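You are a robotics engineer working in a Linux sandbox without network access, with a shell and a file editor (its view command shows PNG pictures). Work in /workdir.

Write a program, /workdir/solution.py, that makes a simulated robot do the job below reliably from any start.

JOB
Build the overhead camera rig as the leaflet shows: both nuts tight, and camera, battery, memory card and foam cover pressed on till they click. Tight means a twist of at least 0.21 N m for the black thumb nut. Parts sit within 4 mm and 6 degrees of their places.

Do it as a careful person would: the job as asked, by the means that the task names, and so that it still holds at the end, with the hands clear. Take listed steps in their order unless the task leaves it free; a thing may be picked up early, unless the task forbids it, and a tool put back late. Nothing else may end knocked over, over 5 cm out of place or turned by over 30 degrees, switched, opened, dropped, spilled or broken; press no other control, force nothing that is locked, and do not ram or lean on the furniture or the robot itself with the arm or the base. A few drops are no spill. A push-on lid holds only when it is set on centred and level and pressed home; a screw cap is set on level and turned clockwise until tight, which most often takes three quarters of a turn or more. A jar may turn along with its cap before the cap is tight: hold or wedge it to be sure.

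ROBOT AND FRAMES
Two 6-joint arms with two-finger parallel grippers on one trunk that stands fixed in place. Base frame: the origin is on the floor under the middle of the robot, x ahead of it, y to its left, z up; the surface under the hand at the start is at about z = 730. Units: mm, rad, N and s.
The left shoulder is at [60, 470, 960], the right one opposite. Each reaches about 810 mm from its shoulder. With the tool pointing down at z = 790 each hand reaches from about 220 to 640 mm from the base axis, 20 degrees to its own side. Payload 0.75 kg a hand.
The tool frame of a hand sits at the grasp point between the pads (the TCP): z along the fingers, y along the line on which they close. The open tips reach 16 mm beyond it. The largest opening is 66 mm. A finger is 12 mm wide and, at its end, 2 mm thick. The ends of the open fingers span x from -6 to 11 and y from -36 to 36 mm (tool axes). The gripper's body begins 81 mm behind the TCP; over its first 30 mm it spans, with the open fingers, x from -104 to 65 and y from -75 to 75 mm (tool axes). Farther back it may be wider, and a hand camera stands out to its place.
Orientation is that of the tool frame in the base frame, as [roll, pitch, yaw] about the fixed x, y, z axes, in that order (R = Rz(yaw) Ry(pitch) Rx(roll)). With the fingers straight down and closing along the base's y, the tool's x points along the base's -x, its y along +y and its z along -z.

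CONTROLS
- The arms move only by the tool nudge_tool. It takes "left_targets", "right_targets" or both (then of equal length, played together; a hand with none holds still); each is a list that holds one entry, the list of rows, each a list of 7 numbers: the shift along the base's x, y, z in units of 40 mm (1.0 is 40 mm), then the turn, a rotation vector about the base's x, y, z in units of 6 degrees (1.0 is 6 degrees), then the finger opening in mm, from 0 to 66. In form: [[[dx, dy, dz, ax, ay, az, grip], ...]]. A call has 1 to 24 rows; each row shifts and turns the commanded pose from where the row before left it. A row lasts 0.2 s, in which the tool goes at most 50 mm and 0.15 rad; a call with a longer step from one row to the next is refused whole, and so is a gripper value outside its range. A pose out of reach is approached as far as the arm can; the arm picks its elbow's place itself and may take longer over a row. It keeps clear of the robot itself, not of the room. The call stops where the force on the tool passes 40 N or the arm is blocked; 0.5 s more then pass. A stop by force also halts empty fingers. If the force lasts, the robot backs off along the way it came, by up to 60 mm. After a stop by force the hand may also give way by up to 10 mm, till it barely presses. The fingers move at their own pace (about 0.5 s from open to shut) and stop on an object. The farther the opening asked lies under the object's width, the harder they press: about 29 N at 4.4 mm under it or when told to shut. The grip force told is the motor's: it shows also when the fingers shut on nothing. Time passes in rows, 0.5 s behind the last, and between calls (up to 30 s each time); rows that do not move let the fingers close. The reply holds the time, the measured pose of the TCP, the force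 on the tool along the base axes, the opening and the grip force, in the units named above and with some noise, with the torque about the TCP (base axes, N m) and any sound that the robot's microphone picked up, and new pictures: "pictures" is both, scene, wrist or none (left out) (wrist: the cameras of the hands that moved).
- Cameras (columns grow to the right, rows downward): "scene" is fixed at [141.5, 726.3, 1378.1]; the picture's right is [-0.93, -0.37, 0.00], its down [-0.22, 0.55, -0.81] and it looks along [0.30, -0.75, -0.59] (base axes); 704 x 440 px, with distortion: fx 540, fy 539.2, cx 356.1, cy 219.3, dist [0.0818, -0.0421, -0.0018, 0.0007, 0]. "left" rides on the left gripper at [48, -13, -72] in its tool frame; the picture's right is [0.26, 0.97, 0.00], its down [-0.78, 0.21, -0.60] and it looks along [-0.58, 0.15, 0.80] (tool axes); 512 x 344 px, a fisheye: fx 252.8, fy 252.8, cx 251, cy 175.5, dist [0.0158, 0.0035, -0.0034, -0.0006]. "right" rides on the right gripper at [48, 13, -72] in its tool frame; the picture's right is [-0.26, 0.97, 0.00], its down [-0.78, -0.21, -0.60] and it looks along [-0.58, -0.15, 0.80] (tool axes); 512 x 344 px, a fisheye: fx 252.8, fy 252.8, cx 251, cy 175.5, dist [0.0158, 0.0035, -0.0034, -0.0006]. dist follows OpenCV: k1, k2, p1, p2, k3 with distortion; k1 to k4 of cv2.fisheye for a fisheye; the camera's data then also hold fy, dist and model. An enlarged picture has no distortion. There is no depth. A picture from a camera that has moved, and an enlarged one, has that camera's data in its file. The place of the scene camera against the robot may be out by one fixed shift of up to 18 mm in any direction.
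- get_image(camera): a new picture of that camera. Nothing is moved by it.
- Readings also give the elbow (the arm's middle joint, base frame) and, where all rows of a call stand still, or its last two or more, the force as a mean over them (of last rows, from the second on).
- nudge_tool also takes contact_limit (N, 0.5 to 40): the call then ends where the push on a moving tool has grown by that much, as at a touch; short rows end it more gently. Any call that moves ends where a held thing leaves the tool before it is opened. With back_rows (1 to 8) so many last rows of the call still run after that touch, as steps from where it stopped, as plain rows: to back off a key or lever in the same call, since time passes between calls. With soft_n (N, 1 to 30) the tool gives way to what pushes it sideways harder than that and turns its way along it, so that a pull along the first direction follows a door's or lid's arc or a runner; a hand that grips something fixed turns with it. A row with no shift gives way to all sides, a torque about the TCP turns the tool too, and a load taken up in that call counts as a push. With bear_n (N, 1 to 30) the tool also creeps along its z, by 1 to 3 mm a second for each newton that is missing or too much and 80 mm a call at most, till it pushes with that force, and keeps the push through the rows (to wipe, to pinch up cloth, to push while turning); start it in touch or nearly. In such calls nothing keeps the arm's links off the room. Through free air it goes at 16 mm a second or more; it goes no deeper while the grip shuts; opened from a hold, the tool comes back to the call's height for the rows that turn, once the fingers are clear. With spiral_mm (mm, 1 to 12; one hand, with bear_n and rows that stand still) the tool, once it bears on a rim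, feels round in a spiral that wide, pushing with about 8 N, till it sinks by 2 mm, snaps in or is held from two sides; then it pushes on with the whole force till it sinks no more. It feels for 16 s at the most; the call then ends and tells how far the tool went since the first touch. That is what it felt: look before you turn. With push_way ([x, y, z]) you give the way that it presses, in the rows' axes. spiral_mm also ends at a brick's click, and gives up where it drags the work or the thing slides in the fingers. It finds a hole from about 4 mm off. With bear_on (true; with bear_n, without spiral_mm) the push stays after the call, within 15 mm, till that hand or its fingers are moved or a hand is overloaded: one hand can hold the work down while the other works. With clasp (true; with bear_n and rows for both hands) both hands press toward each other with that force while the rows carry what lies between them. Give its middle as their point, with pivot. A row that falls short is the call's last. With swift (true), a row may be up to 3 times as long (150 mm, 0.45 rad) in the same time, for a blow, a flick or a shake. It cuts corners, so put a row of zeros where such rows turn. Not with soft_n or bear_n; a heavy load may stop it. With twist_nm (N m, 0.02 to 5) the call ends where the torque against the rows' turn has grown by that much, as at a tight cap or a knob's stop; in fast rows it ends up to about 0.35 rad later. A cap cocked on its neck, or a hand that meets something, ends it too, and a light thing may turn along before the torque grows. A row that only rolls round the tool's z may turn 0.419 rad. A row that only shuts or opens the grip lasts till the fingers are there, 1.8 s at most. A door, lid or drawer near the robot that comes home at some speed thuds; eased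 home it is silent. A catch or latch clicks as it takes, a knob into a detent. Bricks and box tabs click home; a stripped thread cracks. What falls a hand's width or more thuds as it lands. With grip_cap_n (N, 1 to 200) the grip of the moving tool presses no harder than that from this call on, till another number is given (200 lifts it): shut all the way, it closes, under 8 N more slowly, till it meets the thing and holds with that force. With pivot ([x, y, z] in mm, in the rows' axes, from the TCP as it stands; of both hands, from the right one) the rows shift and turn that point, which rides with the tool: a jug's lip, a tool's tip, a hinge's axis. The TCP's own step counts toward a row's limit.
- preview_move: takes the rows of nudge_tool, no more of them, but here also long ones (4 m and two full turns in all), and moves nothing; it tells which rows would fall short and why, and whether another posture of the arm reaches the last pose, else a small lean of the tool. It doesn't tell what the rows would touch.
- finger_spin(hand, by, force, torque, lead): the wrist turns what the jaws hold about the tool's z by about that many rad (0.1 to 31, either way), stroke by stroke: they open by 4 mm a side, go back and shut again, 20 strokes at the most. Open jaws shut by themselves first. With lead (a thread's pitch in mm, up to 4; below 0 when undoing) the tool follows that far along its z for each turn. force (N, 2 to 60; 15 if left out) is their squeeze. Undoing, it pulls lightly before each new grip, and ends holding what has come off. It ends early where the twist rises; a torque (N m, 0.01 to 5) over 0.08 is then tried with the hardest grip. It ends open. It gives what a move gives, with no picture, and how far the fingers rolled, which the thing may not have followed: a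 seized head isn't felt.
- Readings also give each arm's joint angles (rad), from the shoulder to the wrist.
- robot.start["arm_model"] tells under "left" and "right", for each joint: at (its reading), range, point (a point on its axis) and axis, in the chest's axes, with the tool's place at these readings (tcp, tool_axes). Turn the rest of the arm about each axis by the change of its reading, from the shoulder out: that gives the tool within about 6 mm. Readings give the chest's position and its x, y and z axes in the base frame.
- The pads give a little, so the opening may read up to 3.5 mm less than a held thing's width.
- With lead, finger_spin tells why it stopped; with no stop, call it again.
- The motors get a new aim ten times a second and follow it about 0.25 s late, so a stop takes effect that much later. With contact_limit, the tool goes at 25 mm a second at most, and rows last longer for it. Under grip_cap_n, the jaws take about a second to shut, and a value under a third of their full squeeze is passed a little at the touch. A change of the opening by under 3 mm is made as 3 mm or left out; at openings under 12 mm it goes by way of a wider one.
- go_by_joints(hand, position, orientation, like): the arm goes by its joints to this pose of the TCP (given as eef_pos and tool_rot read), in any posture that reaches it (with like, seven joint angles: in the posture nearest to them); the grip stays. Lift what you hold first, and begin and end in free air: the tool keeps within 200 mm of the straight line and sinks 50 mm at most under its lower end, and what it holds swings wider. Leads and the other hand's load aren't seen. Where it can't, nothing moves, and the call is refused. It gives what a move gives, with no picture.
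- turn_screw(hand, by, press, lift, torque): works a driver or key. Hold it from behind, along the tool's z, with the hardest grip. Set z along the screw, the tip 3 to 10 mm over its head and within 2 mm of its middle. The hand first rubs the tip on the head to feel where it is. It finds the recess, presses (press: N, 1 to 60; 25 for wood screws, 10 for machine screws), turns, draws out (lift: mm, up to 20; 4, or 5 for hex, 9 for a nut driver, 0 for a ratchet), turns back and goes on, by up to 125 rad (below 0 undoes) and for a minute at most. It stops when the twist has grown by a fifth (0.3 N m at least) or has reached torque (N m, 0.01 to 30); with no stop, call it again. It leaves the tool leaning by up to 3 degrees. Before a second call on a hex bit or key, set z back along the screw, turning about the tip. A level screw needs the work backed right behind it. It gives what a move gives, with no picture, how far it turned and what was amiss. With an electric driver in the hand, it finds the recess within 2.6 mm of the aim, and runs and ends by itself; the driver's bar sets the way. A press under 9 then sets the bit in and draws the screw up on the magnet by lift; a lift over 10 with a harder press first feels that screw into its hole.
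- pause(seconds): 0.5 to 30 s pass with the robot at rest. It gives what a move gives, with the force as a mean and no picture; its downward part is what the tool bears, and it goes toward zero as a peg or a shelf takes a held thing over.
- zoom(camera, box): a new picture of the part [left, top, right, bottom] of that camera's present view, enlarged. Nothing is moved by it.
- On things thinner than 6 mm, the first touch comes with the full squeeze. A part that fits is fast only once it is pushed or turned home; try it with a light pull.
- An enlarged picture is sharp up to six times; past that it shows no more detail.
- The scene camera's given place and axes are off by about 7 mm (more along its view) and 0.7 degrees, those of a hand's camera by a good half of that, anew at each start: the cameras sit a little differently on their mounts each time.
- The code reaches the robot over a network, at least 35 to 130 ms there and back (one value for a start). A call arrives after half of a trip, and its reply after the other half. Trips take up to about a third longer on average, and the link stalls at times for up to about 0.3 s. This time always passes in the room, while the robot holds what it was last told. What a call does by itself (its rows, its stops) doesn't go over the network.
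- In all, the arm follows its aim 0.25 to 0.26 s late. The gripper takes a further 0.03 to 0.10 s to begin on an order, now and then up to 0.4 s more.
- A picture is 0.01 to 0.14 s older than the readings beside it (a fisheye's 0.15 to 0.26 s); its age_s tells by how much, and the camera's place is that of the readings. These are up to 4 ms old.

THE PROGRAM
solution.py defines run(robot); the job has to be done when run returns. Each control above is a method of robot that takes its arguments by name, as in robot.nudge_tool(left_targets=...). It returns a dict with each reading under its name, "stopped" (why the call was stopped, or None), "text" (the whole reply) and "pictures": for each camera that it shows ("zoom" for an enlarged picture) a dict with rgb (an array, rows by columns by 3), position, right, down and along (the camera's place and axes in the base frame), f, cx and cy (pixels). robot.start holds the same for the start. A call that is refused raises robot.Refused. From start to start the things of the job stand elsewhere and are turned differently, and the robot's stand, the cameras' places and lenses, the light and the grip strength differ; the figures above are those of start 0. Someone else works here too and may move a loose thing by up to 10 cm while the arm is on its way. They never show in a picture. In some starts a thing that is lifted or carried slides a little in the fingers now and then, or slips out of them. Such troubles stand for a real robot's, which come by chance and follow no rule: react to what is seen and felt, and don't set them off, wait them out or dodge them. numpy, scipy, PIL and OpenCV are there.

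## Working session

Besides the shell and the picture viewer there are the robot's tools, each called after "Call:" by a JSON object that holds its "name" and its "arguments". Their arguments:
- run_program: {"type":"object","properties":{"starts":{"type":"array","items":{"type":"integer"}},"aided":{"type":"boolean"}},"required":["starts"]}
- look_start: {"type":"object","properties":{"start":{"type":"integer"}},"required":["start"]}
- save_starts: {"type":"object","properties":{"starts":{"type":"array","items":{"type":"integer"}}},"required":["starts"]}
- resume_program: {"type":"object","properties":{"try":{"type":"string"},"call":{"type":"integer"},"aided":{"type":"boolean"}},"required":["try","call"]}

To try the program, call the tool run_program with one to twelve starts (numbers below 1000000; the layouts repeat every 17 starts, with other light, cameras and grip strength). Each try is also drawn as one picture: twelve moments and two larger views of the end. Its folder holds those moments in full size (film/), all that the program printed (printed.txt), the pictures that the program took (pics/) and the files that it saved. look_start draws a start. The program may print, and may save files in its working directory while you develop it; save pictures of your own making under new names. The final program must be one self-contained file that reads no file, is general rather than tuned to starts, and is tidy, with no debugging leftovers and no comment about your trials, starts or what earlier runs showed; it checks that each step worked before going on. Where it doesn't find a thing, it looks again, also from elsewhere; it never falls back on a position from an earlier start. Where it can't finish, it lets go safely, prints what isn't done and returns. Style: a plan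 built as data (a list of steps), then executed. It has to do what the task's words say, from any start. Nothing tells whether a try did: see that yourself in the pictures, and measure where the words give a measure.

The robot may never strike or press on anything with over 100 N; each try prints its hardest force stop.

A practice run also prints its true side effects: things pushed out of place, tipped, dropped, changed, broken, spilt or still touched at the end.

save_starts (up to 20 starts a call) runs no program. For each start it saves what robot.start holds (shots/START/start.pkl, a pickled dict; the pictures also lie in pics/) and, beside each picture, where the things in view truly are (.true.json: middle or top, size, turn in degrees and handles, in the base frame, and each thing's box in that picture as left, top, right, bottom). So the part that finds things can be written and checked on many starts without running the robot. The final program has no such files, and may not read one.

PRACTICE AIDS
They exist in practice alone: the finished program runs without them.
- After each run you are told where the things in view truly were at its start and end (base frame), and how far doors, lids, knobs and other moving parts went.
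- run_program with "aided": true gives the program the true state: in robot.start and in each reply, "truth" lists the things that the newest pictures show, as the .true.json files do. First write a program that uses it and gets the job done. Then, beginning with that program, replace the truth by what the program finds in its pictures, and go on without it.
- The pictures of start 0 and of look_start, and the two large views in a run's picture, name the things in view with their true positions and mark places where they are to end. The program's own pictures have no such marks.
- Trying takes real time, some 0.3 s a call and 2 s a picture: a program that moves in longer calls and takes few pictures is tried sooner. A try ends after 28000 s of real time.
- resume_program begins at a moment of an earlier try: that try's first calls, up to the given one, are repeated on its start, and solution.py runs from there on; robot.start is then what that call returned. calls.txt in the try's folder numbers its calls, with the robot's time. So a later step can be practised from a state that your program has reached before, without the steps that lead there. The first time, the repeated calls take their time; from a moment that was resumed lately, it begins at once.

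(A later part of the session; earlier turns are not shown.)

Call:
{"name": "run_program", "arguments": {"starts": [153,154,155,156,157,158,159,160,161,162,163,164]}}

```text
start 153: the program ran to its end; ended at 1294 s after 886 calls; force stops 0; side effects: none; picture: runs/053_start153/film.png
truly, at the start (base frame, mm): rig foot middle [506.0, -34.0, 769.0], turned 89.0 degrees; rig post middle [574.0, 312.0, 854.0], turned -89.0 degrees; spacer sleeve middle [391.0, 206.0, 760.0], turned -89.0 degrees; light panel middle [458.0, 220.0, 767.0], turned -21.0 degrees; diffuser middle [348.0, 328.0, 778.0], turned -89.0 degrees; rig post middle [575.0, 232.0, 854.0], turned -89.0 degrees; spacer sleeve middle [275.0, 187.0, 760.0], turned 23.0 degrees; light panel middle [457.0, 325.0, 767.0], turned -102.0 degrees; diffuser middle [349.0, 278.0, 778.0], turned -89.0 degrees; camera bridge middle [361.0, -23.0, 769.0], turned -89.0 degrees; camera lens middle [479.0, -255.0, 773.0], turned -89.0 degrees; microphone middle [586.0, -258.0, 784.0], turned -89.0 degrees; black thumb nut middle [308.0, -400.0, 750.0], turned -77.0 degrees; black thumb nut middle [533.0, -407.0, 750.0], turned 0.0 degrees; film camera middle [436.0, -369.0, 763.0], turned -119.0 degrees; camera battery middle [588.0, -358.0, 771.0], turned -89.0 degrees
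truly, at the end (base frame, mm): rig foot middle [506.0, -34.0, 769.0], turned 89.0 degrees; rig post middle [508.0, 116.0, 859.0], turned -2.0 degrees; spacer sleeve middle [508.0, 116.0, 815.0], turned 88.0 degrees; light panel middle [504.0, -168.0, 858.0], turned 88.0 degrees; diffuser middle [506.0, 75.0, 869.0], turned -92.0 degrees; rig post middle [503.0, -184.0, 859.0], turned 178.0 degrees; spacer sleeve middle [503.0, -184.0, 815.0], turned 179.0 degrees; light panel middle [507.0, 101.0, 858.0], turned -92.0 degrees; diffuser middle [505.0, -142.0, 869.0], turned -92.0 degrees; camera bridge middle [505.0, -33.0, 955.0], turned -91.0 degrees; camera lens middle [499.0, -34.0, 935.0], turned -91.0 degrees; microphone middle [504.0, -129.0, 988.0], turned -123.0 degrees; black thumb nut middle [507.0, 116.0, 958.0], turned -144.0 degrees; black thumb nut middle [502.0, -184.0, 958.0], turned -81.0 degrees; film camera middle [504.0, -34.0, 981.0], turned -91.0 degrees; camera battery middle [504.0, -62.0, 1001.0], turned -91.0 degrees

start 154: the program ran to its end; ended at 1215 s after 866 calls; force stops 0; side effects: none; picture: runs/053_start154/film.png
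truly, at the start (base frame, mm): rig foot middle [513.0, -7.0, 769.0], turned -90.0 degrees; rig post middle [581.0, 324.0, 854.0], turned -90.0 degrees; spacer sleeve middle [275.0, 248.0, 760.0], turned -64.0 degrees; light panel middle [482.0, 221.0, 767.0], turned 120.0 degrees; diffuser middle [356.0, 343.0, 778.0], turned -90.0 degrees; rig post middle [582.0, 244.0, 854.0], turned -90.0 degrees; spacer sleeve middle [285.0, 128.0, 760.0], turned -30.0 degrees; light panel middle [485.0, 328.0, 767.0], turned -180.0 degrees; diffuser middle [356.0, 293.0, 778.0], turned -90.0 degrees; camera bridge middle [363.0, -7.0, 769.0], turned -90.0 degrees; camera lens middle [479.0, -242.0, 773.0], turned -90.0 degrees; microphone middle [585.0, -246.0, 784.0], turned -90.0 degrees; black thumb nut middle [369.0, -415.0, 738.0], turned 131.0 degrees; black thumb nut middle [342.0, -266.0, 750.0], turned 8.0 degrees; film camera middle [470.0, -342.0, 763.0], turned 0.0 degrees; camera battery middle [585.0, -346.0, 771.0], turned -90.0 degrees
truly, at the end (base frame, mm): rig foot middle [489.0, -23.0, 769.0], turned -92.0 degrees; rig post middle [493.0, 127.0, 859.0], turned -3.0 degrees; spacer sleeve middle [493.0, 127.0, 815.0], turned 178.0 degrees; light panel middle [485.0, -157.0, 858.0], turned 87.0 degrees; diffuser middle [490.0, 86.0, 869.0], turned -93.0 degrees; rig post middle [484.0, -173.0, 859.0], turned 177.0 degrees; spacer sleeve middle [484.0, -173.0, 815.0], turned -2.0 degrees; light panel middle [492.0, 111.0, 858.0], turned -93.0 degrees; diffuser middle [486.0, -132.0, 869.0], turned 87.0 degrees; camera bridge middle [489.0, -24.0, 955.0], turned -92.0 degrees; camera lens middle [482.0, -25.0, 935.0], turned -92.0 degrees; microphone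 middle [585.0, -246.0, 784.0], turned -90.0 degrees; black thumb nut middle [484.0, -173.0, 958.0], turned -173.0 degrees; black thumb nut middle [493.0, 127.0, 958.0], turned 92.0 degrees; film camera middle [488.0, -25.0, 981.0], turned -92.0 degrees; camera battery middle [583.0, 103.0, 751.0], turned -42.0 degrees
trouble: the light panel is not as it was
trouble: the right post is not as it was thought to be
trouble: the right arm did not get where it was sent
trouble: no way is seen to bring the battery to its place
trouble: no way is seen to bring the battery to its place
trouble: no way is seen to bring the battery to its place
trouble: no way is seen to bring the battery to its place
trouble: no way is seen to bring the battery to its place
trouble: no way is seen to bring the battery to its place
trouble: no way is seen to bring the battery to its place
trouble: no way is seen to bring the battery to its place
trouble: no way is seen to bring the battery to its place
trouble: no way is seen to bring the battery to its place
trouble: no way is seen to bring the battery to its place
^^^^^^^^^^^^^^^^^^^^^^^^^^^^^^^^^^^^^^^^^^^^^^^^^^^^^^^^^^^^^^^^^^^^
  File "solution.py", line 2540, in carry_out
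    raise Lost('the trouble does not end')
<run_path>.Lost: the trouble does not end

start 155: the program ran to its end; ended at 1308 s after 917 calls; force stops 0; side effects: none; picture: runs/053_start155/film.png
truly, at the start (base frame, mm): rig foot middle [610.0, -53.0, 769.0], turned -89.0 degrees; rig post middle [674.0, 278.0, 854.0], turned -89.0 degrees; spacer sleeve middle [384.0, 225.0, 760.0], turned -48.0 degrees; light panel middle [580.0, 191.0, 767.0], turned -179.0 degrees; diffuser middle [449.0, 295.0, 778.0], turned -89.0 degrees; rig post middle [675.0, 198.0, 854.0], turned -89.0 degrees; spacer sleeve middle [391.0, 26.0, 760.0], turned 0.0 degrees; light panel middle [549.0, 295.0, 767.0], turned -159.0 degrees; diffuser middle [449.0, 245.0, 778.0], turned -89.0 degrees; camera bridge middle [460.0, -56.0, 769.0], turned -89.0 degrees; camera lens middle [584.0, -276.0, 773.0], turned 84.0 degrees; microphone middle [684.0, -292.0, 784.0], turned -89.0 degrees; black thumb nut middle [493.0, -280.0, 750.0], turned -89.0 degrees; black thumb nut middle [418.0, -297.0, 750.0], turned 170.0 degrees; film camera middle [540.0, -425.0, 763.0], turned -108.0 degrees; camera battery middle [685.0, -392.0, 771.0], turned -89.0 degrees
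truly, at the end (base frame, mm): rig foot middle [573.0, -53.0, 769.0], turned -89.0 degrees; rig post middle [570.0, 97.0, 859.0], turned -90.0 degrees; spacer sleeve middle [570.0, 97.0, 815.0], turned 0.0 degrees; light panel middle [575.0, -186.0, 858.0], turned 90.0 degrees; diffuser middle [570.0, 56.0, 869.0], turned -90.0 degrees; rig post middle [575.0, -202.0, 859.0], turned -180.0 degrees; spacer sleeve middle [575.0, -202.0, 815.0], turned 1.0 degrees; light panel middle [570.0, 82.0, 858.0], turned -90.0 degrees; diffuser middle [574.0, -161.0, 869.0], turned 90.0 degrees; camera bridge middle [572.0, -53.0, 955.0], turned -89.0 degrees; camera lens middle [566.0, -53.0, 935.0], turned -89.0 degrees; microphone middle [573.0, -147.0, 988.0], turned -104.0 degrees; black thumb nut middle [571.0, 97.0, 958.0], turned 75.0 degrees; black thumb nut middle [575.0, -202.0, 958.0], turned -104.0 degrees; film camera middle [572.0, -53.0, 981.0], turned -90.0 degrees; camera battery middle [572.0, -81.0, 1001.0], turned -90.0 degrees

start 156: the program ran to its end; ended at 1378 s after 1026 calls; force stops 0; side effects: none; picture: runs/053_start156/film.png
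truly, at the start (base frame, mm): rig foot middle [518.0, -70.0, 769.0], turned -90.0 degrees; rig post middle [588.0, 260.0, 854.0], turned -90.0 degrees; spacer sleeve middle [284.0, -42.0, 760.0], turned 157.0 degrees; light panel middle [482.0, 164.0, 767.0], turned 142.0 degrees; diffuser middle [363.0, 281.0, 778.0], turned -90.0 degrees; rig post middle [588.0, 180.0, 854.0], turned -90.0 degrees; spacer sleeve middle [290.0, -98.0, 760.0], turned 158.0 degrees; light panel middle [487.0, 282.0, 767.0], turned -76.0 degrees; diffuser middle [363.0, 231.0, 778.0], turned -90.0 degrees; camera bridge middle [368.0, -70.0, 769.0], turned -90.0 degrees; camera lens middle [482.0, -305.0, 773.0], turned -90.0 degrees; microphone middle [588.0, -310.0, 784.0], turned -90.0 degrees; black thumb nut middle [297.0, -174.0, 750.0], turned 136.0 degrees; black thumb nut middle [296.0, -320.0, 750.0], turned 163.0 degrees; film camera middle [480.0, -451.0, 763.0], turned 111.0 degrees; camera battery middle [588.0, -410.0, 771.0], turned -90.0 degrees
truly, at the end (base frame, mm): rig foot middle [518.0, -70.0, 769.0], turned -90.0 degrees; rig post middle [517.0, 80.0, 859.0], turned -90.0 degrees; spacer sleeve middle [517.0, 80.0, 815.0], turned 179.0 degrees; light panel middle [517.0, -204.0, 858.0], turned 90.0 degrees; diffuser middle [517.0, 38.0, 869.0], turned -90.0 degrees; rig post middle [517.0, -219.0, 859.0], turned 180.0 degrees; spacer sleeve middle [518.0, -220.0, 815.0], turned 90.0 degrees; light panel middle [517.0, 64.0, 858.0], turned -90.0 degrees; diffuser middle [517.0, -178.0, 869.0], turned -90.0 degrees; camera bridge middle [516.0, -70.0, 955.0], turned -90.0 degrees; camera lens middle [510.0, -71.0, 935.0], turned -90.0 degrees; microphone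 middle [516.0, -165.0, 988.0], turned -136.0 degrees; black thumb nut middle [516.0, 80.0, 958.0], turned -169.0 degrees; black thumb nut middle [516.0, -219.0, 958.0], turned -87.0 degrees; film camera middle [515.0, -71.0, 981.0], turned -90.0 degrees; camera battery middle [515.0, -99.0, 1001.0], turned -90.0 degrees
trouble: stopped in row 4 (right hand): the held thing left the tool; the commanded pose is now the measured one
trouble: the light panel is not as it was

start 157: the program ran to its end; ended at 1436 s after 1009 calls; force stops 0; side effects: none; picture: runs/053_start157/film.png
truly, at the start (base frame, mm): rig foot middle [568.0, -20.0, 769.0], turned -90.0 degrees; rig post middle [638.0, 310.0, 854.0], turned -90.0 degrees; spacer sleeve middle [330.0, 258.0, 760.0], turned -61.0 degrees; light panel middle [517.0, 223.0, 767.0], turned 64.0 degrees; diffuser middle [413.0, 331.0, 778.0], turned -90.0 degrees; rig post middle [638.0, 230.0, 854.0], turned -90.0 degrees; spacer sleeve middle [347.0, 192.0, 760.0], turned -135.0 degrees; light panel middle [542.0, 315.0, 767.0], turned -180.0 degrees; diffuser middle [413.0, 281.0, 778.0], turned -90.0 degrees; camera bridge middle [418.0, -20.0, 769.0], turned -90.0 degrees; camera lens middle [519.0, -246.0, 773.0], turned 2.0 degrees; microphone middle [638.0, -260.0, 784.0], turned -90.0 degrees; black thumb nut middle [367.0, -291.0, 750.0], turned 165.0 degrees; black thumb nut middle [441.0, -396.0, 750.0], turned 151.0 degrees; film camera middle [542.0, -430.0, 760.0], turned 113.0 degrees; camera battery middle [638.0, -360.0, 771.0], turned -90.0 degrees
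truly, at the end (base frame, mm): rig foot middle [534.0, -26.0, 769.0], turned -91.0 degrees; rig post middle [536.0, 124.0, 859.0], turned -92.0 degrees; spacer sleeve middle [536.0, 124.0, 815.0], turned -1.0 degrees; light panel middle [531.0, -161.0, 858.0], turned 88.0 degrees; diffuser middle [534.0, 82.0, 869.0], turned -92.0 degrees; rig post middle [531.0, -176.0, 859.0], turned 88.0 degrees; spacer sleeve middle [531.0, -176.0, 815.0], turned -91.0 degrees; light panel middle [535.0, 108.0, 858.0], turned -92.0 degrees; diffuser middle [533.0, -135.0, 869.0], turned 88.0 degrees; camera bridge middle [534.0, -27.0, 955.0], turned -91.0 degrees; camera lens middle [527.0, -28.0, 935.0], turned -91.0 degrees; microphone middle [533.0, -122.0, 988.0], turned -90.0 degrees; black thumb nut middle [536.0, 124.0, 958.0], turned 70.0 degrees; black thumb nut middle [531.0, -176.0, 958.0], turned -1.0 degrees; film camera middle [533.0, -28.0, 981.0], turned -90.0 degrees; camera battery middle [533.0, -56.0, 1001.0], turned -89.0 degrees
trouble: the fingers do not get round the foot
trouble: the lens is not as it was
trouble: the camera is not as it was
trouble: the foam cover has slipped out

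start 158: the program ran to its end; ended at 1547 s after 1620 calls; force stops 0; side effects: og diffuser1 is still touched; picture: runs/053_start158/film.png
truly, at the start (base frame, mm): rig foot middle [518.0, -70.0, 769.0], turned -90.0 degrees; rig post middle [588.0, 260.0, 854.0], turned -90.0 degrees; spacer sleeve middle [297.0, -56.0, 760.0], turned -105.0 degrees; light panel middle [492.0, 175.0, 767.0], turned 180.0 degrees; diffuser middle [363.0, 281.0, 778.0], turned -90.0 degrees; rig post middle [588.0, 180.0, 854.0], turned -90.0 degrees; spacer sleeve middle [300.0, 180.0, 760.0], turned 47.0 degrees; light panel middle [492.0, 265.0, 767.0], turned 180.0 degrees; diffuser middle [363.0, 231.0, 778.0], turned -90.0 degrees; camera bridge middle [368.0, -70.0, 769.0], turned -90.0 degrees; camera lens middle [482.0, -305.0, 773.0], turned -90.0 degrees; microphone middle [588.0, -310.0, 784.0], turned -90.0 degrees; black thumb nut middle [298.0, -337.0, 750.0], turned -113.0 degrees; black thumb nut middle [289.0, -188.0, 750.0], turned -103.0 degrees; film camera middle [457.0, -458.0, 763.0], turned 171.0 degrees; camera battery middle [588.0, -410.0, 771.0], turned -90.0 degrees
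truly, at the end (base frame, mm): rig foot middle [518.0, -70.0, 769.0], turned -90.0 degrees; rig post middle [518.0, 79.0, 859.0], turned -1.0 degrees; spacer sleeve middle [519.0, -220.0, 815.0], turned 90.0 degrees; light panel middle [519.0, -203.0, 858.0], turned 90.0 degrees; diffuser middle [518.0, 38.0, 868.0], turned -91.0 degrees; rig post middle [519.0, -219.0, 859.0], turned 180.0 degrees; spacer sleeve middle [518.0, 80.0, 815.0], turned -91.0 degrees; light panel middle [518.0, 64.0, 858.0], turned -91.0 degrees; diffuser middle [518.0, -177.0, 924.0], turned -90.0 degrees; camera bridge middle [368.0, -70.0, 769.0], turned -90.0 degrees; camera lens middle [482.0, -305.0, 773.0], turned -90.0 degrees; microphone middle [588.0, -310.0, 784.0], turned -90.0 degrees; black thumb nut middle [298.0, -337.0, 750.0], turned -113.0 degrees; black thumb nut middle [289.0, -188.0, 750.0], turned -103.0 degrees; film camera middle [457.0, -458.0, 763.0], turned 171.0 degrees; camera battery middle [588.0, -410.0, 771.0], turned -90.0 degrees
trouble: the fingers do not get round the light panel
trouble: the light panel is not as it was
trouble: the diffuser does not go in
trouble: the diffuser does not go in
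trouble: the diffuser does not go in
trouble: the diffuser does not go in
trouble: the diffuser does not go in
trouble: the diffuser does not go in
trouble: the diffuser does not go in
trouble: the diffuser does not go in
trouble: the diffuser does not go in
trouble: the diffuser does not go in
trouble: the diffuser does not go in
trouble: the diffuser does not go in
^^^^^^^^^^^^^^^^^^^^^^^^^^^^^^^^^^^^^^^^^^^^^^^^^^^^^^^^^^^^^^^^^^^^
  File "solution.py", line 2540, in carry_out
    raise Lost('the trouble does not end')
<run_path>.Lost: the trouble does not end

start 159: the program ran to its end; ended at 1926 s after 1013 calls; force stops 1, the hardest at 46 N; side effects: none; picture: runs/053_start159/film.png
truly, at the start (base frame, mm): rig foot middle [518.0, -20.0, 769.0], turned -90.0 degrees; rig post middle [588.0, 310.0, 854.0], turned -90.0 degrees; spacer sleeve middle [318.0, 392.0, 754.0], turned -133.0 degrees; light panel middle [502.0, 205.0, 767.0], turned -173.0 degrees; diffuser middle [363.0, 331.0, 778.0], turned -90.0 degrees; rig post middle [588.0, 230.0, 854.0], turned -90.0 degrees; spacer sleeve middle [294.0, -23.0, 760.0], turned -150.0 degrees; light panel middle [423.0, 404.0, 761.0], turned -90.0 degrees; diffuser middle [363.0, 281.0, 778.0], turned -90.0 degrees; camera bridge middle [368.0, -20.0, 769.0], turned -90.0 degrees; camera lens middle [491.0, -255.0, 773.0], turned -94.0 degrees; microphone middle [588.0, -260.0, 784.0], turned -90.0 degrees; black thumb nut middle [289.0, -271.0, 750.0], turned -12.0 degrees; black thumb nut middle [399.0, -258.0, 750.0], turned 170.0 degrees; film camera middle [473.0, -355.0, 763.0], turned 0.0 degrees; camera battery middle [588.0, -360.0, 771.0], turned -90.0 degrees
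truly, at the end (base frame, mm): rig foot middle [495.0, -36.0, 769.0], turned -93.0 degrees; rig post middle [502.0, 114.0, 859.0], turned -93.0 degrees; spacer sleeve middle [502.0, 113.0, 815.0], turned -93.0 degrees; light panel middle [489.0, -170.0, 858.0], turned 86.0 degrees; diffuser middle [499.0, 73.0, 869.0], turned -93.0 degrees; rig post middle [488.0, -186.0, 859.0], turned 86.0 degrees; spacer sleeve middle [488.0, -186.0, 815.0], turned -94.0 degrees; light panel middle [501.0, 98.0, 858.0], turned -93.0 degrees; diffuser middle [490.0, -145.0, 869.0], turned 86.0 degrees; camera bridge middle [495.0, -36.0, 955.0], turned -93.0 degrees; camera lens middle [462.0, -268.0, 768.0], turned -81.0 degrees; microphone middle [588.0, -260.0, 784.0], turned -90.0 degrees; black thumb nut middle [488.0, -186.0, 958.0], turned 143.0 degrees; black thumb nut middle [502.0, 114.0, 958.0], turned -114.0 degrees; film camera middle [473.0, -355.0, 763.0], turned 0.0 degrees; camera battery middle [588.0, -360.0, 771.0], turned -90.0 degrees
trouble: the sleeve has moved in the fingers
trouble: stopped in row 1 (right hand): the force on the tool passed its limit at 46 N (the readings are from after the stop); the commanded pose is now the measured one
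trouble: the fingers do not get round the nut
trouble: the nut is not as it was
trouble: the lens is not as it was
trouble: the lens is nowhere to be seen
trouble: the lens is nowhere to be seen
trouble: the lens is nowhere to be seen
trouble: the lens is nowhere to be seen
trouble: the lens is nowhere to be seen
trouble: the lens is nowhere to be seen
trouble: the lens is nowhere to be seen
trouble: the lens is nowhere to be seen
trouble: the lens is nowhere to be seen
trouble: the lens is nowhere to be seen
trouble: the lens is nowhere to be seen
^^^^^^^^^^^^^^^^^^^^^^^^^^^^^^^^^^^^^^^^^^^^^^^^^^^^^^^^^^^^^^^^^^^^
  File "solution.py", line 2540, in carry_out
    raise Lost('the trouble does not end')
<run_path>.Lost: the trouble does not end

start 160: the program ran to its end; ended at 1359 s after 927 calls; force stops 0; side effects: none; picture: runs/053_start160/film.png
truly, at the start (base frame, mm): rig foot middle [518.0, -70.0, 769.0], turned -90.0 degrees; rig post middle [588.0, 260.0, 854.0], turned -90.0 degrees; spacer sleeve middle [298.0, -37.0, 760.0], turned -108.0 degrees; light panel middle [452.0, 192.0, 767.0], turned -102.0 degrees; diffuser middle [363.0, 281.0, 778.0], turned -90.0 degrees; rig post middle [588.0, 180.0, 854.0], turned -90.0 degrees; spacer sleeve middle [291.0, 56.0, 760.0], turned -171.0 degrees; light panel middle [472.0, 270.0, 767.0], turned -180.0 degrees; diffuser middle [363.0, 231.0, 778.0], turned -90.0 degrees; camera bridge middle [368.0, -70.0, 769.0], turned -90.0 degrees; camera lens middle [482.0, -305.0, 773.0], turned -90.0 degrees; microphone middle [588.0, -310.0, 784.0], turned -90.0 degrees; black thumb nut middle [288.0, -252.0, 750.0], turned 155.0 degrees; black thumb nut middle [353.0, -446.0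, 750.0], turned -5.0 degrees; film camera middle [465.0, -461.0, 763.0], turned -55.0 degrees; camera battery middle [588.0, -410.0, 771.0], turned -90.0 degrees
truly, at the end (base frame, mm): rig foot middle [518.0, -70.0, 769.0], turned -90.0 degrees; rig post middle [518.0, 80.0, 859.0], turned -91.0 degrees; spacer sleeve middle [518.0, -220.0, 815.0], turned -91.0 degrees; light panel middle [518.0, -204.0, 858.0], turned 89.0 degrees; diffuser middle [516.0, 39.0, 869.0], turned -91.0 degrees; rig post middle [518.0, -220.0, 859.0], turned 179.0 degrees; spacer sleeve middle [518.0, 80.0, 815.0], turned 179.0 degrees; light panel middle [517.0, 65.0, 858.0], turned -91.0 degrees; diffuser middle [518.0, -179.0, 869.0], turned 89.0 degrees; camera bridge middle [518.0, -70.0, 955.0], turned -90.0 degrees; camera lens middle [512.0, -71.0, 935.0], turned -90.0 degrees; microphone middle [518.0, -165.0, 988.0], turned -136.0 degrees; black thumb nut middle [518.0, -220.0, 958.0], turned -42.0 degrees; film camera middle [517.0, -71.0, 981.0], turned -90.0 degrees; camera battery middle [517.0, -99.0, 1001.0], turned -89.0 degrees; memory card middle [517.0, -35.0, 1005.0], turned -92.0 degrees
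trouble: stopped in row 10 (right hand): the held thing left the tool; the commanded pose is now the measured one

start 161: the program ran to its end; ended at 1693 s after 1155 calls; force stops 0; side effects: none; picture: runs/053_start161/film.png
truly, at the start (base frame, mm): rig foot middle [568.0, -20.0, 769.0], turned -90.0 degrees; rig post middle [638.0, 310.0, 854.0], turned -90.0 degrees; spacer sleeve middle [412.0, 212.0, 760.0], turned 26.0 degrees; light panel middle [542.0, 225.0, 767.0], turned 180.0 degrees; diffuser middle [413.0, 331.0, 778.0], turned -90.0 degrees; rig post middle [638.0, 230.0, 854.0], turned -90.0 degrees; spacer sleeve middle [343.0, 27.0, 760.0], turned 100.0 degrees; light panel middle [542.0, 315.0, 767.0], turned 180.0 degrees; diffuser middle [413.0, 281.0, 778.0], turned -90.0 degrees; camera bridge middle [418.0, -20.0, 769.0], turned -90.0 degrees; camera lens middle [532.0, -255.0, 773.0], turned -90.0 degrees; microphone middle [638.0, -260.0, 784.0], turned -90.0 degrees; black thumb nut middle [502.0, -427.0, 738.0], turned 18.0 degrees; black thumb nut middle [385.0, -284.0, 750.0], turned -139.0 degrees; film camera middle [523.0, -355.0, 763.0], turned 0.0 degrees; camera battery middle [638.0, -360.0, 771.0], turned -90.0 degrees
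truly, at the end (base frame, mm): rig foot middle [534.0, -26.0, 769.0], turned -91.0 degrees; rig post middle [536.0, 124.0, 859.0], turned -91.0 degrees; spacer sleeve middle [537.0, 124.0, 815.0], turned 89.0 degrees; light panel middle [531.0, -160.0, 858.0], turned 88.0 degrees; diffuser middle [536.0, 82.0, 869.0], turned -91.0 degrees; rig post middle [530.0, -176.0, 859.0], turned 88.0 degrees; spacer sleeve middle [530.0, -176.0, 815.0], turned -1.0 degrees; light panel middle [536.0, 108.0, 858.0], turned -91.0 degrees; diffuser middle [531.0, -134.0, 869.0], turned 88.0 degrees; camera bridge middle [533.0, -25.0, 955.0], turned -91.0 degrees; camera lens middle [526.0, -26.0, 935.0], turned -91.0 degrees; microphone middle [531.0, -120.0, 988.0], turned -105.0 degrees; black thumb nut middle [530.0, -175.0, 958.0], turned -105.0 degrees; black thumb nut middle [536.0, 124.0, 958.0], turned 81.0 degrees; film camera middle [532.0, -26.0, 981.0], turned -91.0 degrees; camera battery middle [531.0, -54.0, 1001.0], turned -91.0 degrees
trouble: stopped in row 8 (left hand): the held thing left the tool; the commanded pose is now the measured one
trouble: stopped in row 5 (right hand): the held thing left the tool; the commanded pose is now the measured one
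trouble: no way is seen to bring the right sleeve to its place
trouble: the sleeve has moved in the fingers
trouble: stopped in row 4 (right hand): the held thing left the tool; the commanded pose is now the measured one

start 162: the program ran to its end; ended at 1392 s after 947 calls; force stops 0; side effects: none; picture: runs/053_start162/film.png
truly, at the start (base frame, mm): rig foot middle [568.0, -20.0, 769.0], turned -90.0 degrees; rig post middle [638.0, 310.0, 854.0], turned -90.0 degrees; spacer sleeve middle [347.0, 330.0, 760.0], turned -163.0 degrees; light panel middle [542.0, 225.0, 767.0], turned 180.0 degrees; diffuser middle [413.0, 331.0, 778.0], turned -90.0 degrees; rig post middle [638.0, 230.0, 854.0], turned -90.0 degrees; spacer sleeve middle [349.0, 227.0, 760.0], turned 72.0 degrees; light panel middle [503.0, 324.0, 767.0], turned 90.0 degrees; diffuser middle [413.0, 281.0, 778.0], turned -90.0 degrees; camera bridge middle [418.0, -20.0, 769.0], turned -90.0 degrees; camera lens middle [532.0, -255.0, 773.0], turned -90.0 degrees; microphone middle [638.0, -260.0, 784.0], turned -90.0 degrees; black thumb nut middle [444.0, -330.0, 750.0], turned -3.0 degrees; black thumb nut middle [340.0, -182.0, 750.0], turned 140.0 degrees; film camera middle [546.0, -392.0, 763.0], turned -73.0 degrees; camera battery middle [638.0, -360.0, 771.0], turned -90.0 degrees
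truly, at the end (base frame, mm): rig foot middle [539.0, -33.0, 769.0], turned -91.0 degrees; rig post middle [542.0, 117.0, 859.0], turned -91.0 degrees; spacer sleeve middle [542.0, 117.0, 815.0], turned -91.0 degrees; light panel middle [535.0, -168.0, 858.0], turned 88.0 degrees; diffuser middle [541.0, 76.0, 869.0], turned -91.0 degrees; rig post middle [534.0, -183.0, 859.0], turned 88.0 degrees; spacer sleeve middle [535.0, -183.0, 815.0], turned 88.0 degrees; light panel middle [541.0, 102.0, 858.0], turned -91.0 degrees; diffuser middle [536.0, -142.0, 869.0], turned -92.0 degrees; camera bridge middle [537.0, -33.0, 955.0], turned -91.0 degrees; camera lens middle [530.0, -34.0, 935.0], turned -91.0 degrees; microphone middle [534.0, -128.0, 988.0], turned -108.0 degrees; black thumb nut middle [534.0, -183.0, 958.0], turned -169.0 degrees; black thumb nut middle [541.0, 117.0, 958.0], turned 178.0 degrees; film camera middle [535.0, -34.0, 981.0], turned -92.0 degrees; camera battery middle [534.0, -62.0, 1001.0], turned -91.0 degrees
trouble: the light panel is not as it was
trouble: the left arm did not get where it was sent

start 163: the program ran to its end; ended at 1425 s after 984 calls; force stops 0; side effects: none; picture: runs/053_start163/film.png
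truly, at the start (base frame, mm): rig foot middle [559.0, -21.0, 769.0], turned -91.0 degrees; rig post middle [634.0, 308.0, 854.0], turned -91.0 degrees; spacer sleeve middle [378.0, 183.0, 760.0], turned -28.0 degrees; light panel middle [537.0, 225.0, 767.0], turned 179.0 degrees; diffuser middle [409.0, 332.0, 778.0], turned -91.0 degrees; rig post middle [633.0, 228.0, 854.0], turned -91.0 degrees; spacer sleeve middle [336.0, 369.0, 760.0], turned -40.0 degrees; light panel middle [538.0, 315.0, 767.0], turned 179.0 degrees; diffuser middle [409.0, 282.0, 778.0], turned -91.0 degrees; camera bridge middle [409.0, -18.0, 769.0], turned -91.0 degrees; camera lens middle [509.0, -241.0, 773.0], turned 73.0 degrees; microphone middle [625.0, -262.0, 784.0], turned -91.0 degrees; black thumb nut middle [404.0, -242.0, 750.0], turned 139.0 degrees; black thumb nut middle [449.0, -432.0, 738.0], turned 42.0 degrees; film camera middle [509.0, -355.0, 763.0], turned -1.0 degrees; camera battery middle [624.0, -362.0, 771.0], turned -91.0 degrees
truly, at the end (base frame, mm): rig foot middle [525.0, -29.0, 769.0], turned -92.0 degrees; rig post middle [529.0, 121.0, 859.0], turned -92.0 degrees; spacer sleeve middle [519.0, -178.0, 815.0], turned -2.0 degrees; light panel middle [520.0, -162.0, 858.0], turned 88.0 degrees; diffuser middle [528.0, 80.0, 869.0], turned -92.0 degrees; rig post middle [519.0, -178.0, 859.0], turned 178.0 degrees; spacer sleeve middle [530.0, 121.0, 815.0], turned 88.0 degrees; light panel middle [529.0, 105.0, 858.0], turned -92.0 degrees; diffuser middle [521.0, -136.0, 868.0], turned 88.0 degrees; camera bridge middle [524.0, -28.0, 955.0], turned -92.0 degrees; camera lens middle [517.0, -29.0, 935.0], turned -92.0 degrees; microphone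 middle [520.0, -124.0, 988.0], turned -107.0 degrees; black thumb nut middle [529.0, 121.0, 958.0], turned 43.0 degrees; black thumb nut middle [518.0, -178.0, 958.0], turned -83.0 degrees; film camera middle [523.0, -29.0, 981.0], turned -92.0 degrees; camera battery middle [522.0, -57.0, 1001.0], turned -91.0 degrees
trouble: the camera has moved in the fingers
trouble: the microphone has moved in the fingers
trouble: the microphone has moved in the fingers
trouble: the microphone has moved in the fingers

start 164: the program ran to its end; ended at 1476 s after 1005 calls; force stops 0; side effects: none; picture: runs/053_start164/film.png
truly, at the start (base frame, mm): rig foot middle [568.0, -12.0, 769.0], turned -90.0 degrees; rig post middle [636.0, 319.0, 854.0], turned -90.0 degrees; spacer sleeve middle [398.0, 225.0, 760.0], turned 119.0 degrees; light panel middle [541.0, 233.0, 767.0], turned -180.0 degrees; diffuser middle [411.0, 338.0, 778.0], turned -90.0 degrees; rig post middle [637.0, 239.0, 854.0], turned -90.0 degrees; spacer sleeve middle [347.0, -1.0, 760.0], turned -119.0 degrees; light panel middle [511.0, 396.0, 763.0], turned 154.0 degrees; diffuser middle [411.0, 288.0, 778.0], turned -90.0 degrees; camera bridge middle [418.0, -12.0, 769.0], turned -90.0 degrees; camera lens middle [501.0, -258.0, 773.0], turned -12.0 degrees; microphone middle [639.0, -251.0, 784.0], turned -90.0 degrees; black thumb nut middle [342.0, -160.0, 750.0], turned -172.0 degrees; black thumb nut middle [370.0, -275.0, 750.0], turned 27.0 degrees; film camera middle [444.0, -423.0, 760.0], turned 91.0 degrees; camera battery middle [639.0, -351.0, 771.0], turned -90.0 degrees
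truly, at the end (base frame, mm): rig foot middle [535.0, -24.0, 769.0], turned -91.0 degrees; rig post middle [539.0, 126.0, 859.0], turned -92.0 degrees; spacer sleeve middle [539.0, 126.0, 815.0], turned -2.0 degrees; light panel middle [532.0, -159.0, 858.0], turned 87.0 degrees; diffuser middle [537.0, 84.0, 869.0], turned -92.0 degrees; rig post middle [532.0, -174.0, 859.0], turned 87.0 degrees; spacer sleeve middle [532.0, -174.0, 815.0], turned 178.0 degrees; light panel middle [538.0, 110.0, 858.0], turned -92.0 degrees; diffuser middle [534.0, -133.0, 869.0], turned 87.0 degrees; camera bridge middle [536.0, -25.0, 955.0], turned -92.0 degrees; camera lens middle [529.0, -26.0, 935.0], turned -92.0 degrees; microphone middle [533.0, -120.0, 988.0], turned -121.0 degrees; black thumb nut middle [539.0, 126.0, 958.0], turned 172.0 degrees; black thumb nut middle [532.0, -174.0, 958.0], turned -167.0 degrees; film camera middle [535.0, -26.0, 981.0], turned -92.0 degrees; camera battery middle [534.0, -54.0, 1001.0], turned 88.0 degrees
trouble: stopped in row 5 (left hand): the held thing left the tool; the commanded pose is now the measured one
trouble: stopped in row 5 (left hand): the held thing left the tool; the commanded pose is now the measured one
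trouble: the camera has moved in the fingers
trouble: stopped in row 6 (right hand): the held thing left the tool; the commanded pose is now the measured one
trouble: the battery has moved in the fingers
trouble: the battery has moved in the fingers
trouble: the battery has moved in the fingers
trouble: stopped in row 8 (right hand): the held thing left the tool; the commanded pose is now the measured one
```

```bash
cd /workdir; for s in 154 158 159; do echo "== $s"; grep "STEP\|PRINT" runs/053_start$s/log.txt | cut -c1-110 | tail -32; done; grep -c END runs/053_*/log.txt
```

```text
== 154
  54.3 #38 STEP 1 foot cpu 16
  81.7 #58 STEP 2 left post cpu 17
 116.0 #92 STEP 3 right post cpu 20
 168.8 #138 STEP 4 left sleeve cpu 27
 238.8 #203 STEP 5 right sleeve cpu 33
 306.1 #263 STEP 6 left light panel cpu 38
 314.1 #267 PRINT trouble: the light panel is not as it was
 364.6 #310 STEP 7 right light panel cpu 46
 430.8 #368 STEP 8 left diffuser cpu 51
 469.1 #407 STEP 9 right diffuser cpu 55
 529.2 #458 STEP 10 bridge cpu 62
 559.5 #484 PRINT trouble: the right post is not as it was thought to be
 574.9 #513 STEP 11 left nut cpu 69
 612.4 #547 STEP 12 tightening of the left nut cpu 74
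 784.8 #599 STEP 13 right nut cpu 77
 816.5 #633 STEP 14 tightening of the right nut cpu 81
 995.9 #686 STEP 15 lens cpu 83
1041.3 #725 STEP 16 camera cpu 89
1094.7 #765 STEP 17 memory card cpu 93
1152.5 #810 STEP 18 battery cpu 96
1173.3 #823 PRINT trouble: the right arm did not get where it was sent
1188.5 #836 PRINT trouble: no way is seen to bring the battery to its place
1191.5 #839 PRINT trouble: no way is seen to bring the battery to its place
1193.7 #842 PRINT trouble: no way is seen to bring the battery to its place
1195.5 #845 PRINT trouble: no way is seen to bring the battery to its place
1198.1 #848 PRINT trouble: no way is seen to bring the battery to its place
1201.7 #851 PRINT trouble: no way is seen to bring the battery to its place
1204.5 #854 PRINT trouble: no way is seen to bring the battery to its place
1207.7 #857 PRINT trouble: no way is seen to bring the battery to its place
1210.8 #860 PRINT trouble: no way is seen to bring the battery to its place
1212.5 #863 PRINT trouble: no way is seen to bring the battery to its place
1215.1 #866 PRINT trouble: no way is seen to bring the battery to its place
== 158
   0.0 #0 STEP 0 survey cpu 1
  55.0 #37 STEP 1 foot cpu 15
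  55.0 #37 STEP 2 left post cpu 15
  91.5 #74 STEP 3 right post cpu 19
 152.3 #123 STEP 4 left sleeve cpu 25
 217.9 #184 STEP 5 right sleeve cpu 31
 286.1 #246 STEP 6 left light panel cpu 36
 303.0 #257 PRINT trouble: the fingers do not get round the light panel
 356.7 #305 STEP 7 right light panel cpu 40
 391.0 #328 PRINT trouble: the light panel is not as it was
 466.7 #384 STEP 8 left diffuser cpu 57
 504.5 #420 STEP 9 right diffuser cpu 60
 617.3 #537 PRINT trouble: the diffuser does not go in
 689.9 #631 PRINT trouble: the diffuser does not go in
 758.9 #720 PRINT trouble: the diffuser does not go in
 830.2 #812 PRINT trouble: the diffuser does not go in
 971.7 #939 PRINT trouble: the diffuser does not go in
1043.0 #1031 PRINT trouble: the diffuser does not go in
1115.0 #1123 PRINT trouble: the diffuser does not go in
1183.9 #1212 PRINT trouble: the diffuser does not go in
1336.9 #1346 PRINT trouble: the diffuser does not go in
1408.6 #1439 PRINT trouble: the diffuser does not go in
1476.2 #1528 PRINT trouble: the diffuser does not go in
1546.6 #1619 PRINT trouble: the diffuser does not go in
== 159
   0.0 #0 STEP 0 survey cpu 1
  59.2 #38 STEP 1 foot cpu 16
  85.5 #58 STEP 2 left post cpu 17
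 120.7 #93 STEP 3 right post cpu 20
 190.9 #142 STEP 4 left sleeve cpu 27
 271.0 #203 STEP 5 right sleeve cpu 33
 291.6 #217 PRINT trouble: the sleeve has moved in the fingers
 300.1 #224 PRINT trouble: stopped in row 1 (right hand): the force on the tool passed its limit at 46 N (the 
 348.7 #271 STEP 6 left light panel cpu 40
 398.7 #314 STEP 7 right light panel cpu 43
 501.1 #397 STEP 8 left diffuser cpu 51
 548.8 #440 STEP 9 right diffuser cpu 55
 602.3 #490 STEP 10 bridge cpu 61
 640.5 #531 STEP 11 left nut cpu 65
 653.6 #540 PRINT trouble: the fingers do not get round the nut
 664.2 #545 PRINT trouble: the nut is not as it was
 707.0 #581 STEP 12 tightening of the left nut cpu 79
 884.4 #631 STEP 13 right nut cpu 81
 918.8 #664 STEP 14 tightening of the right nut cpu 86
1117.1 #725 STEP 15 lens cpu 88
1124.8 #729 PRINT trouble: the lens is not as it was
1200.8 #754 PRINT trouble: the lens is nowhere to be seen
1277.6 #781 PRINT trouble: the lens is nowhere to be seen
1358.2 #806 PRINT trouble: the lens is nowhere to be seen
1435.4 #831 PRINT trouble: the lens is nowhere to be seen
1496.8 #857 PRINT trouble: the lens is nowhere to be seen
1581.4 #883 PRINT trouble: the lens is nowhere to be seen
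1641.1 #907 PRINT trouble: the lens is nowhere to be seen
1718.1 #933 PRINT trouble: the lens is nowhere to be seen
1789.0 #959 PRINT trouble: the lens is nowhere to be seen
1851.8 #986 PRINT trouble: the lens is nowhere to be seen
1925.6 #1013 PRINT trouble: the lens is nowhere to be seen
runs/053_start153/log.txt:1
runs/053_start154/log.txt:0
runs/053_start155/log.txt:1
runs/053_start156/log.txt:1
runs/053_start157/log.txt:1
runs/053_start158/log.txt:0
runs/053_start159/log.txt:0
runs/053_start160/log.txt:1
runs/053_start161/log.txt:1
runs/053_start162/log.txt:1
runs/053_start163/log.txt:1
runs/053_start164/log.txt:1
```

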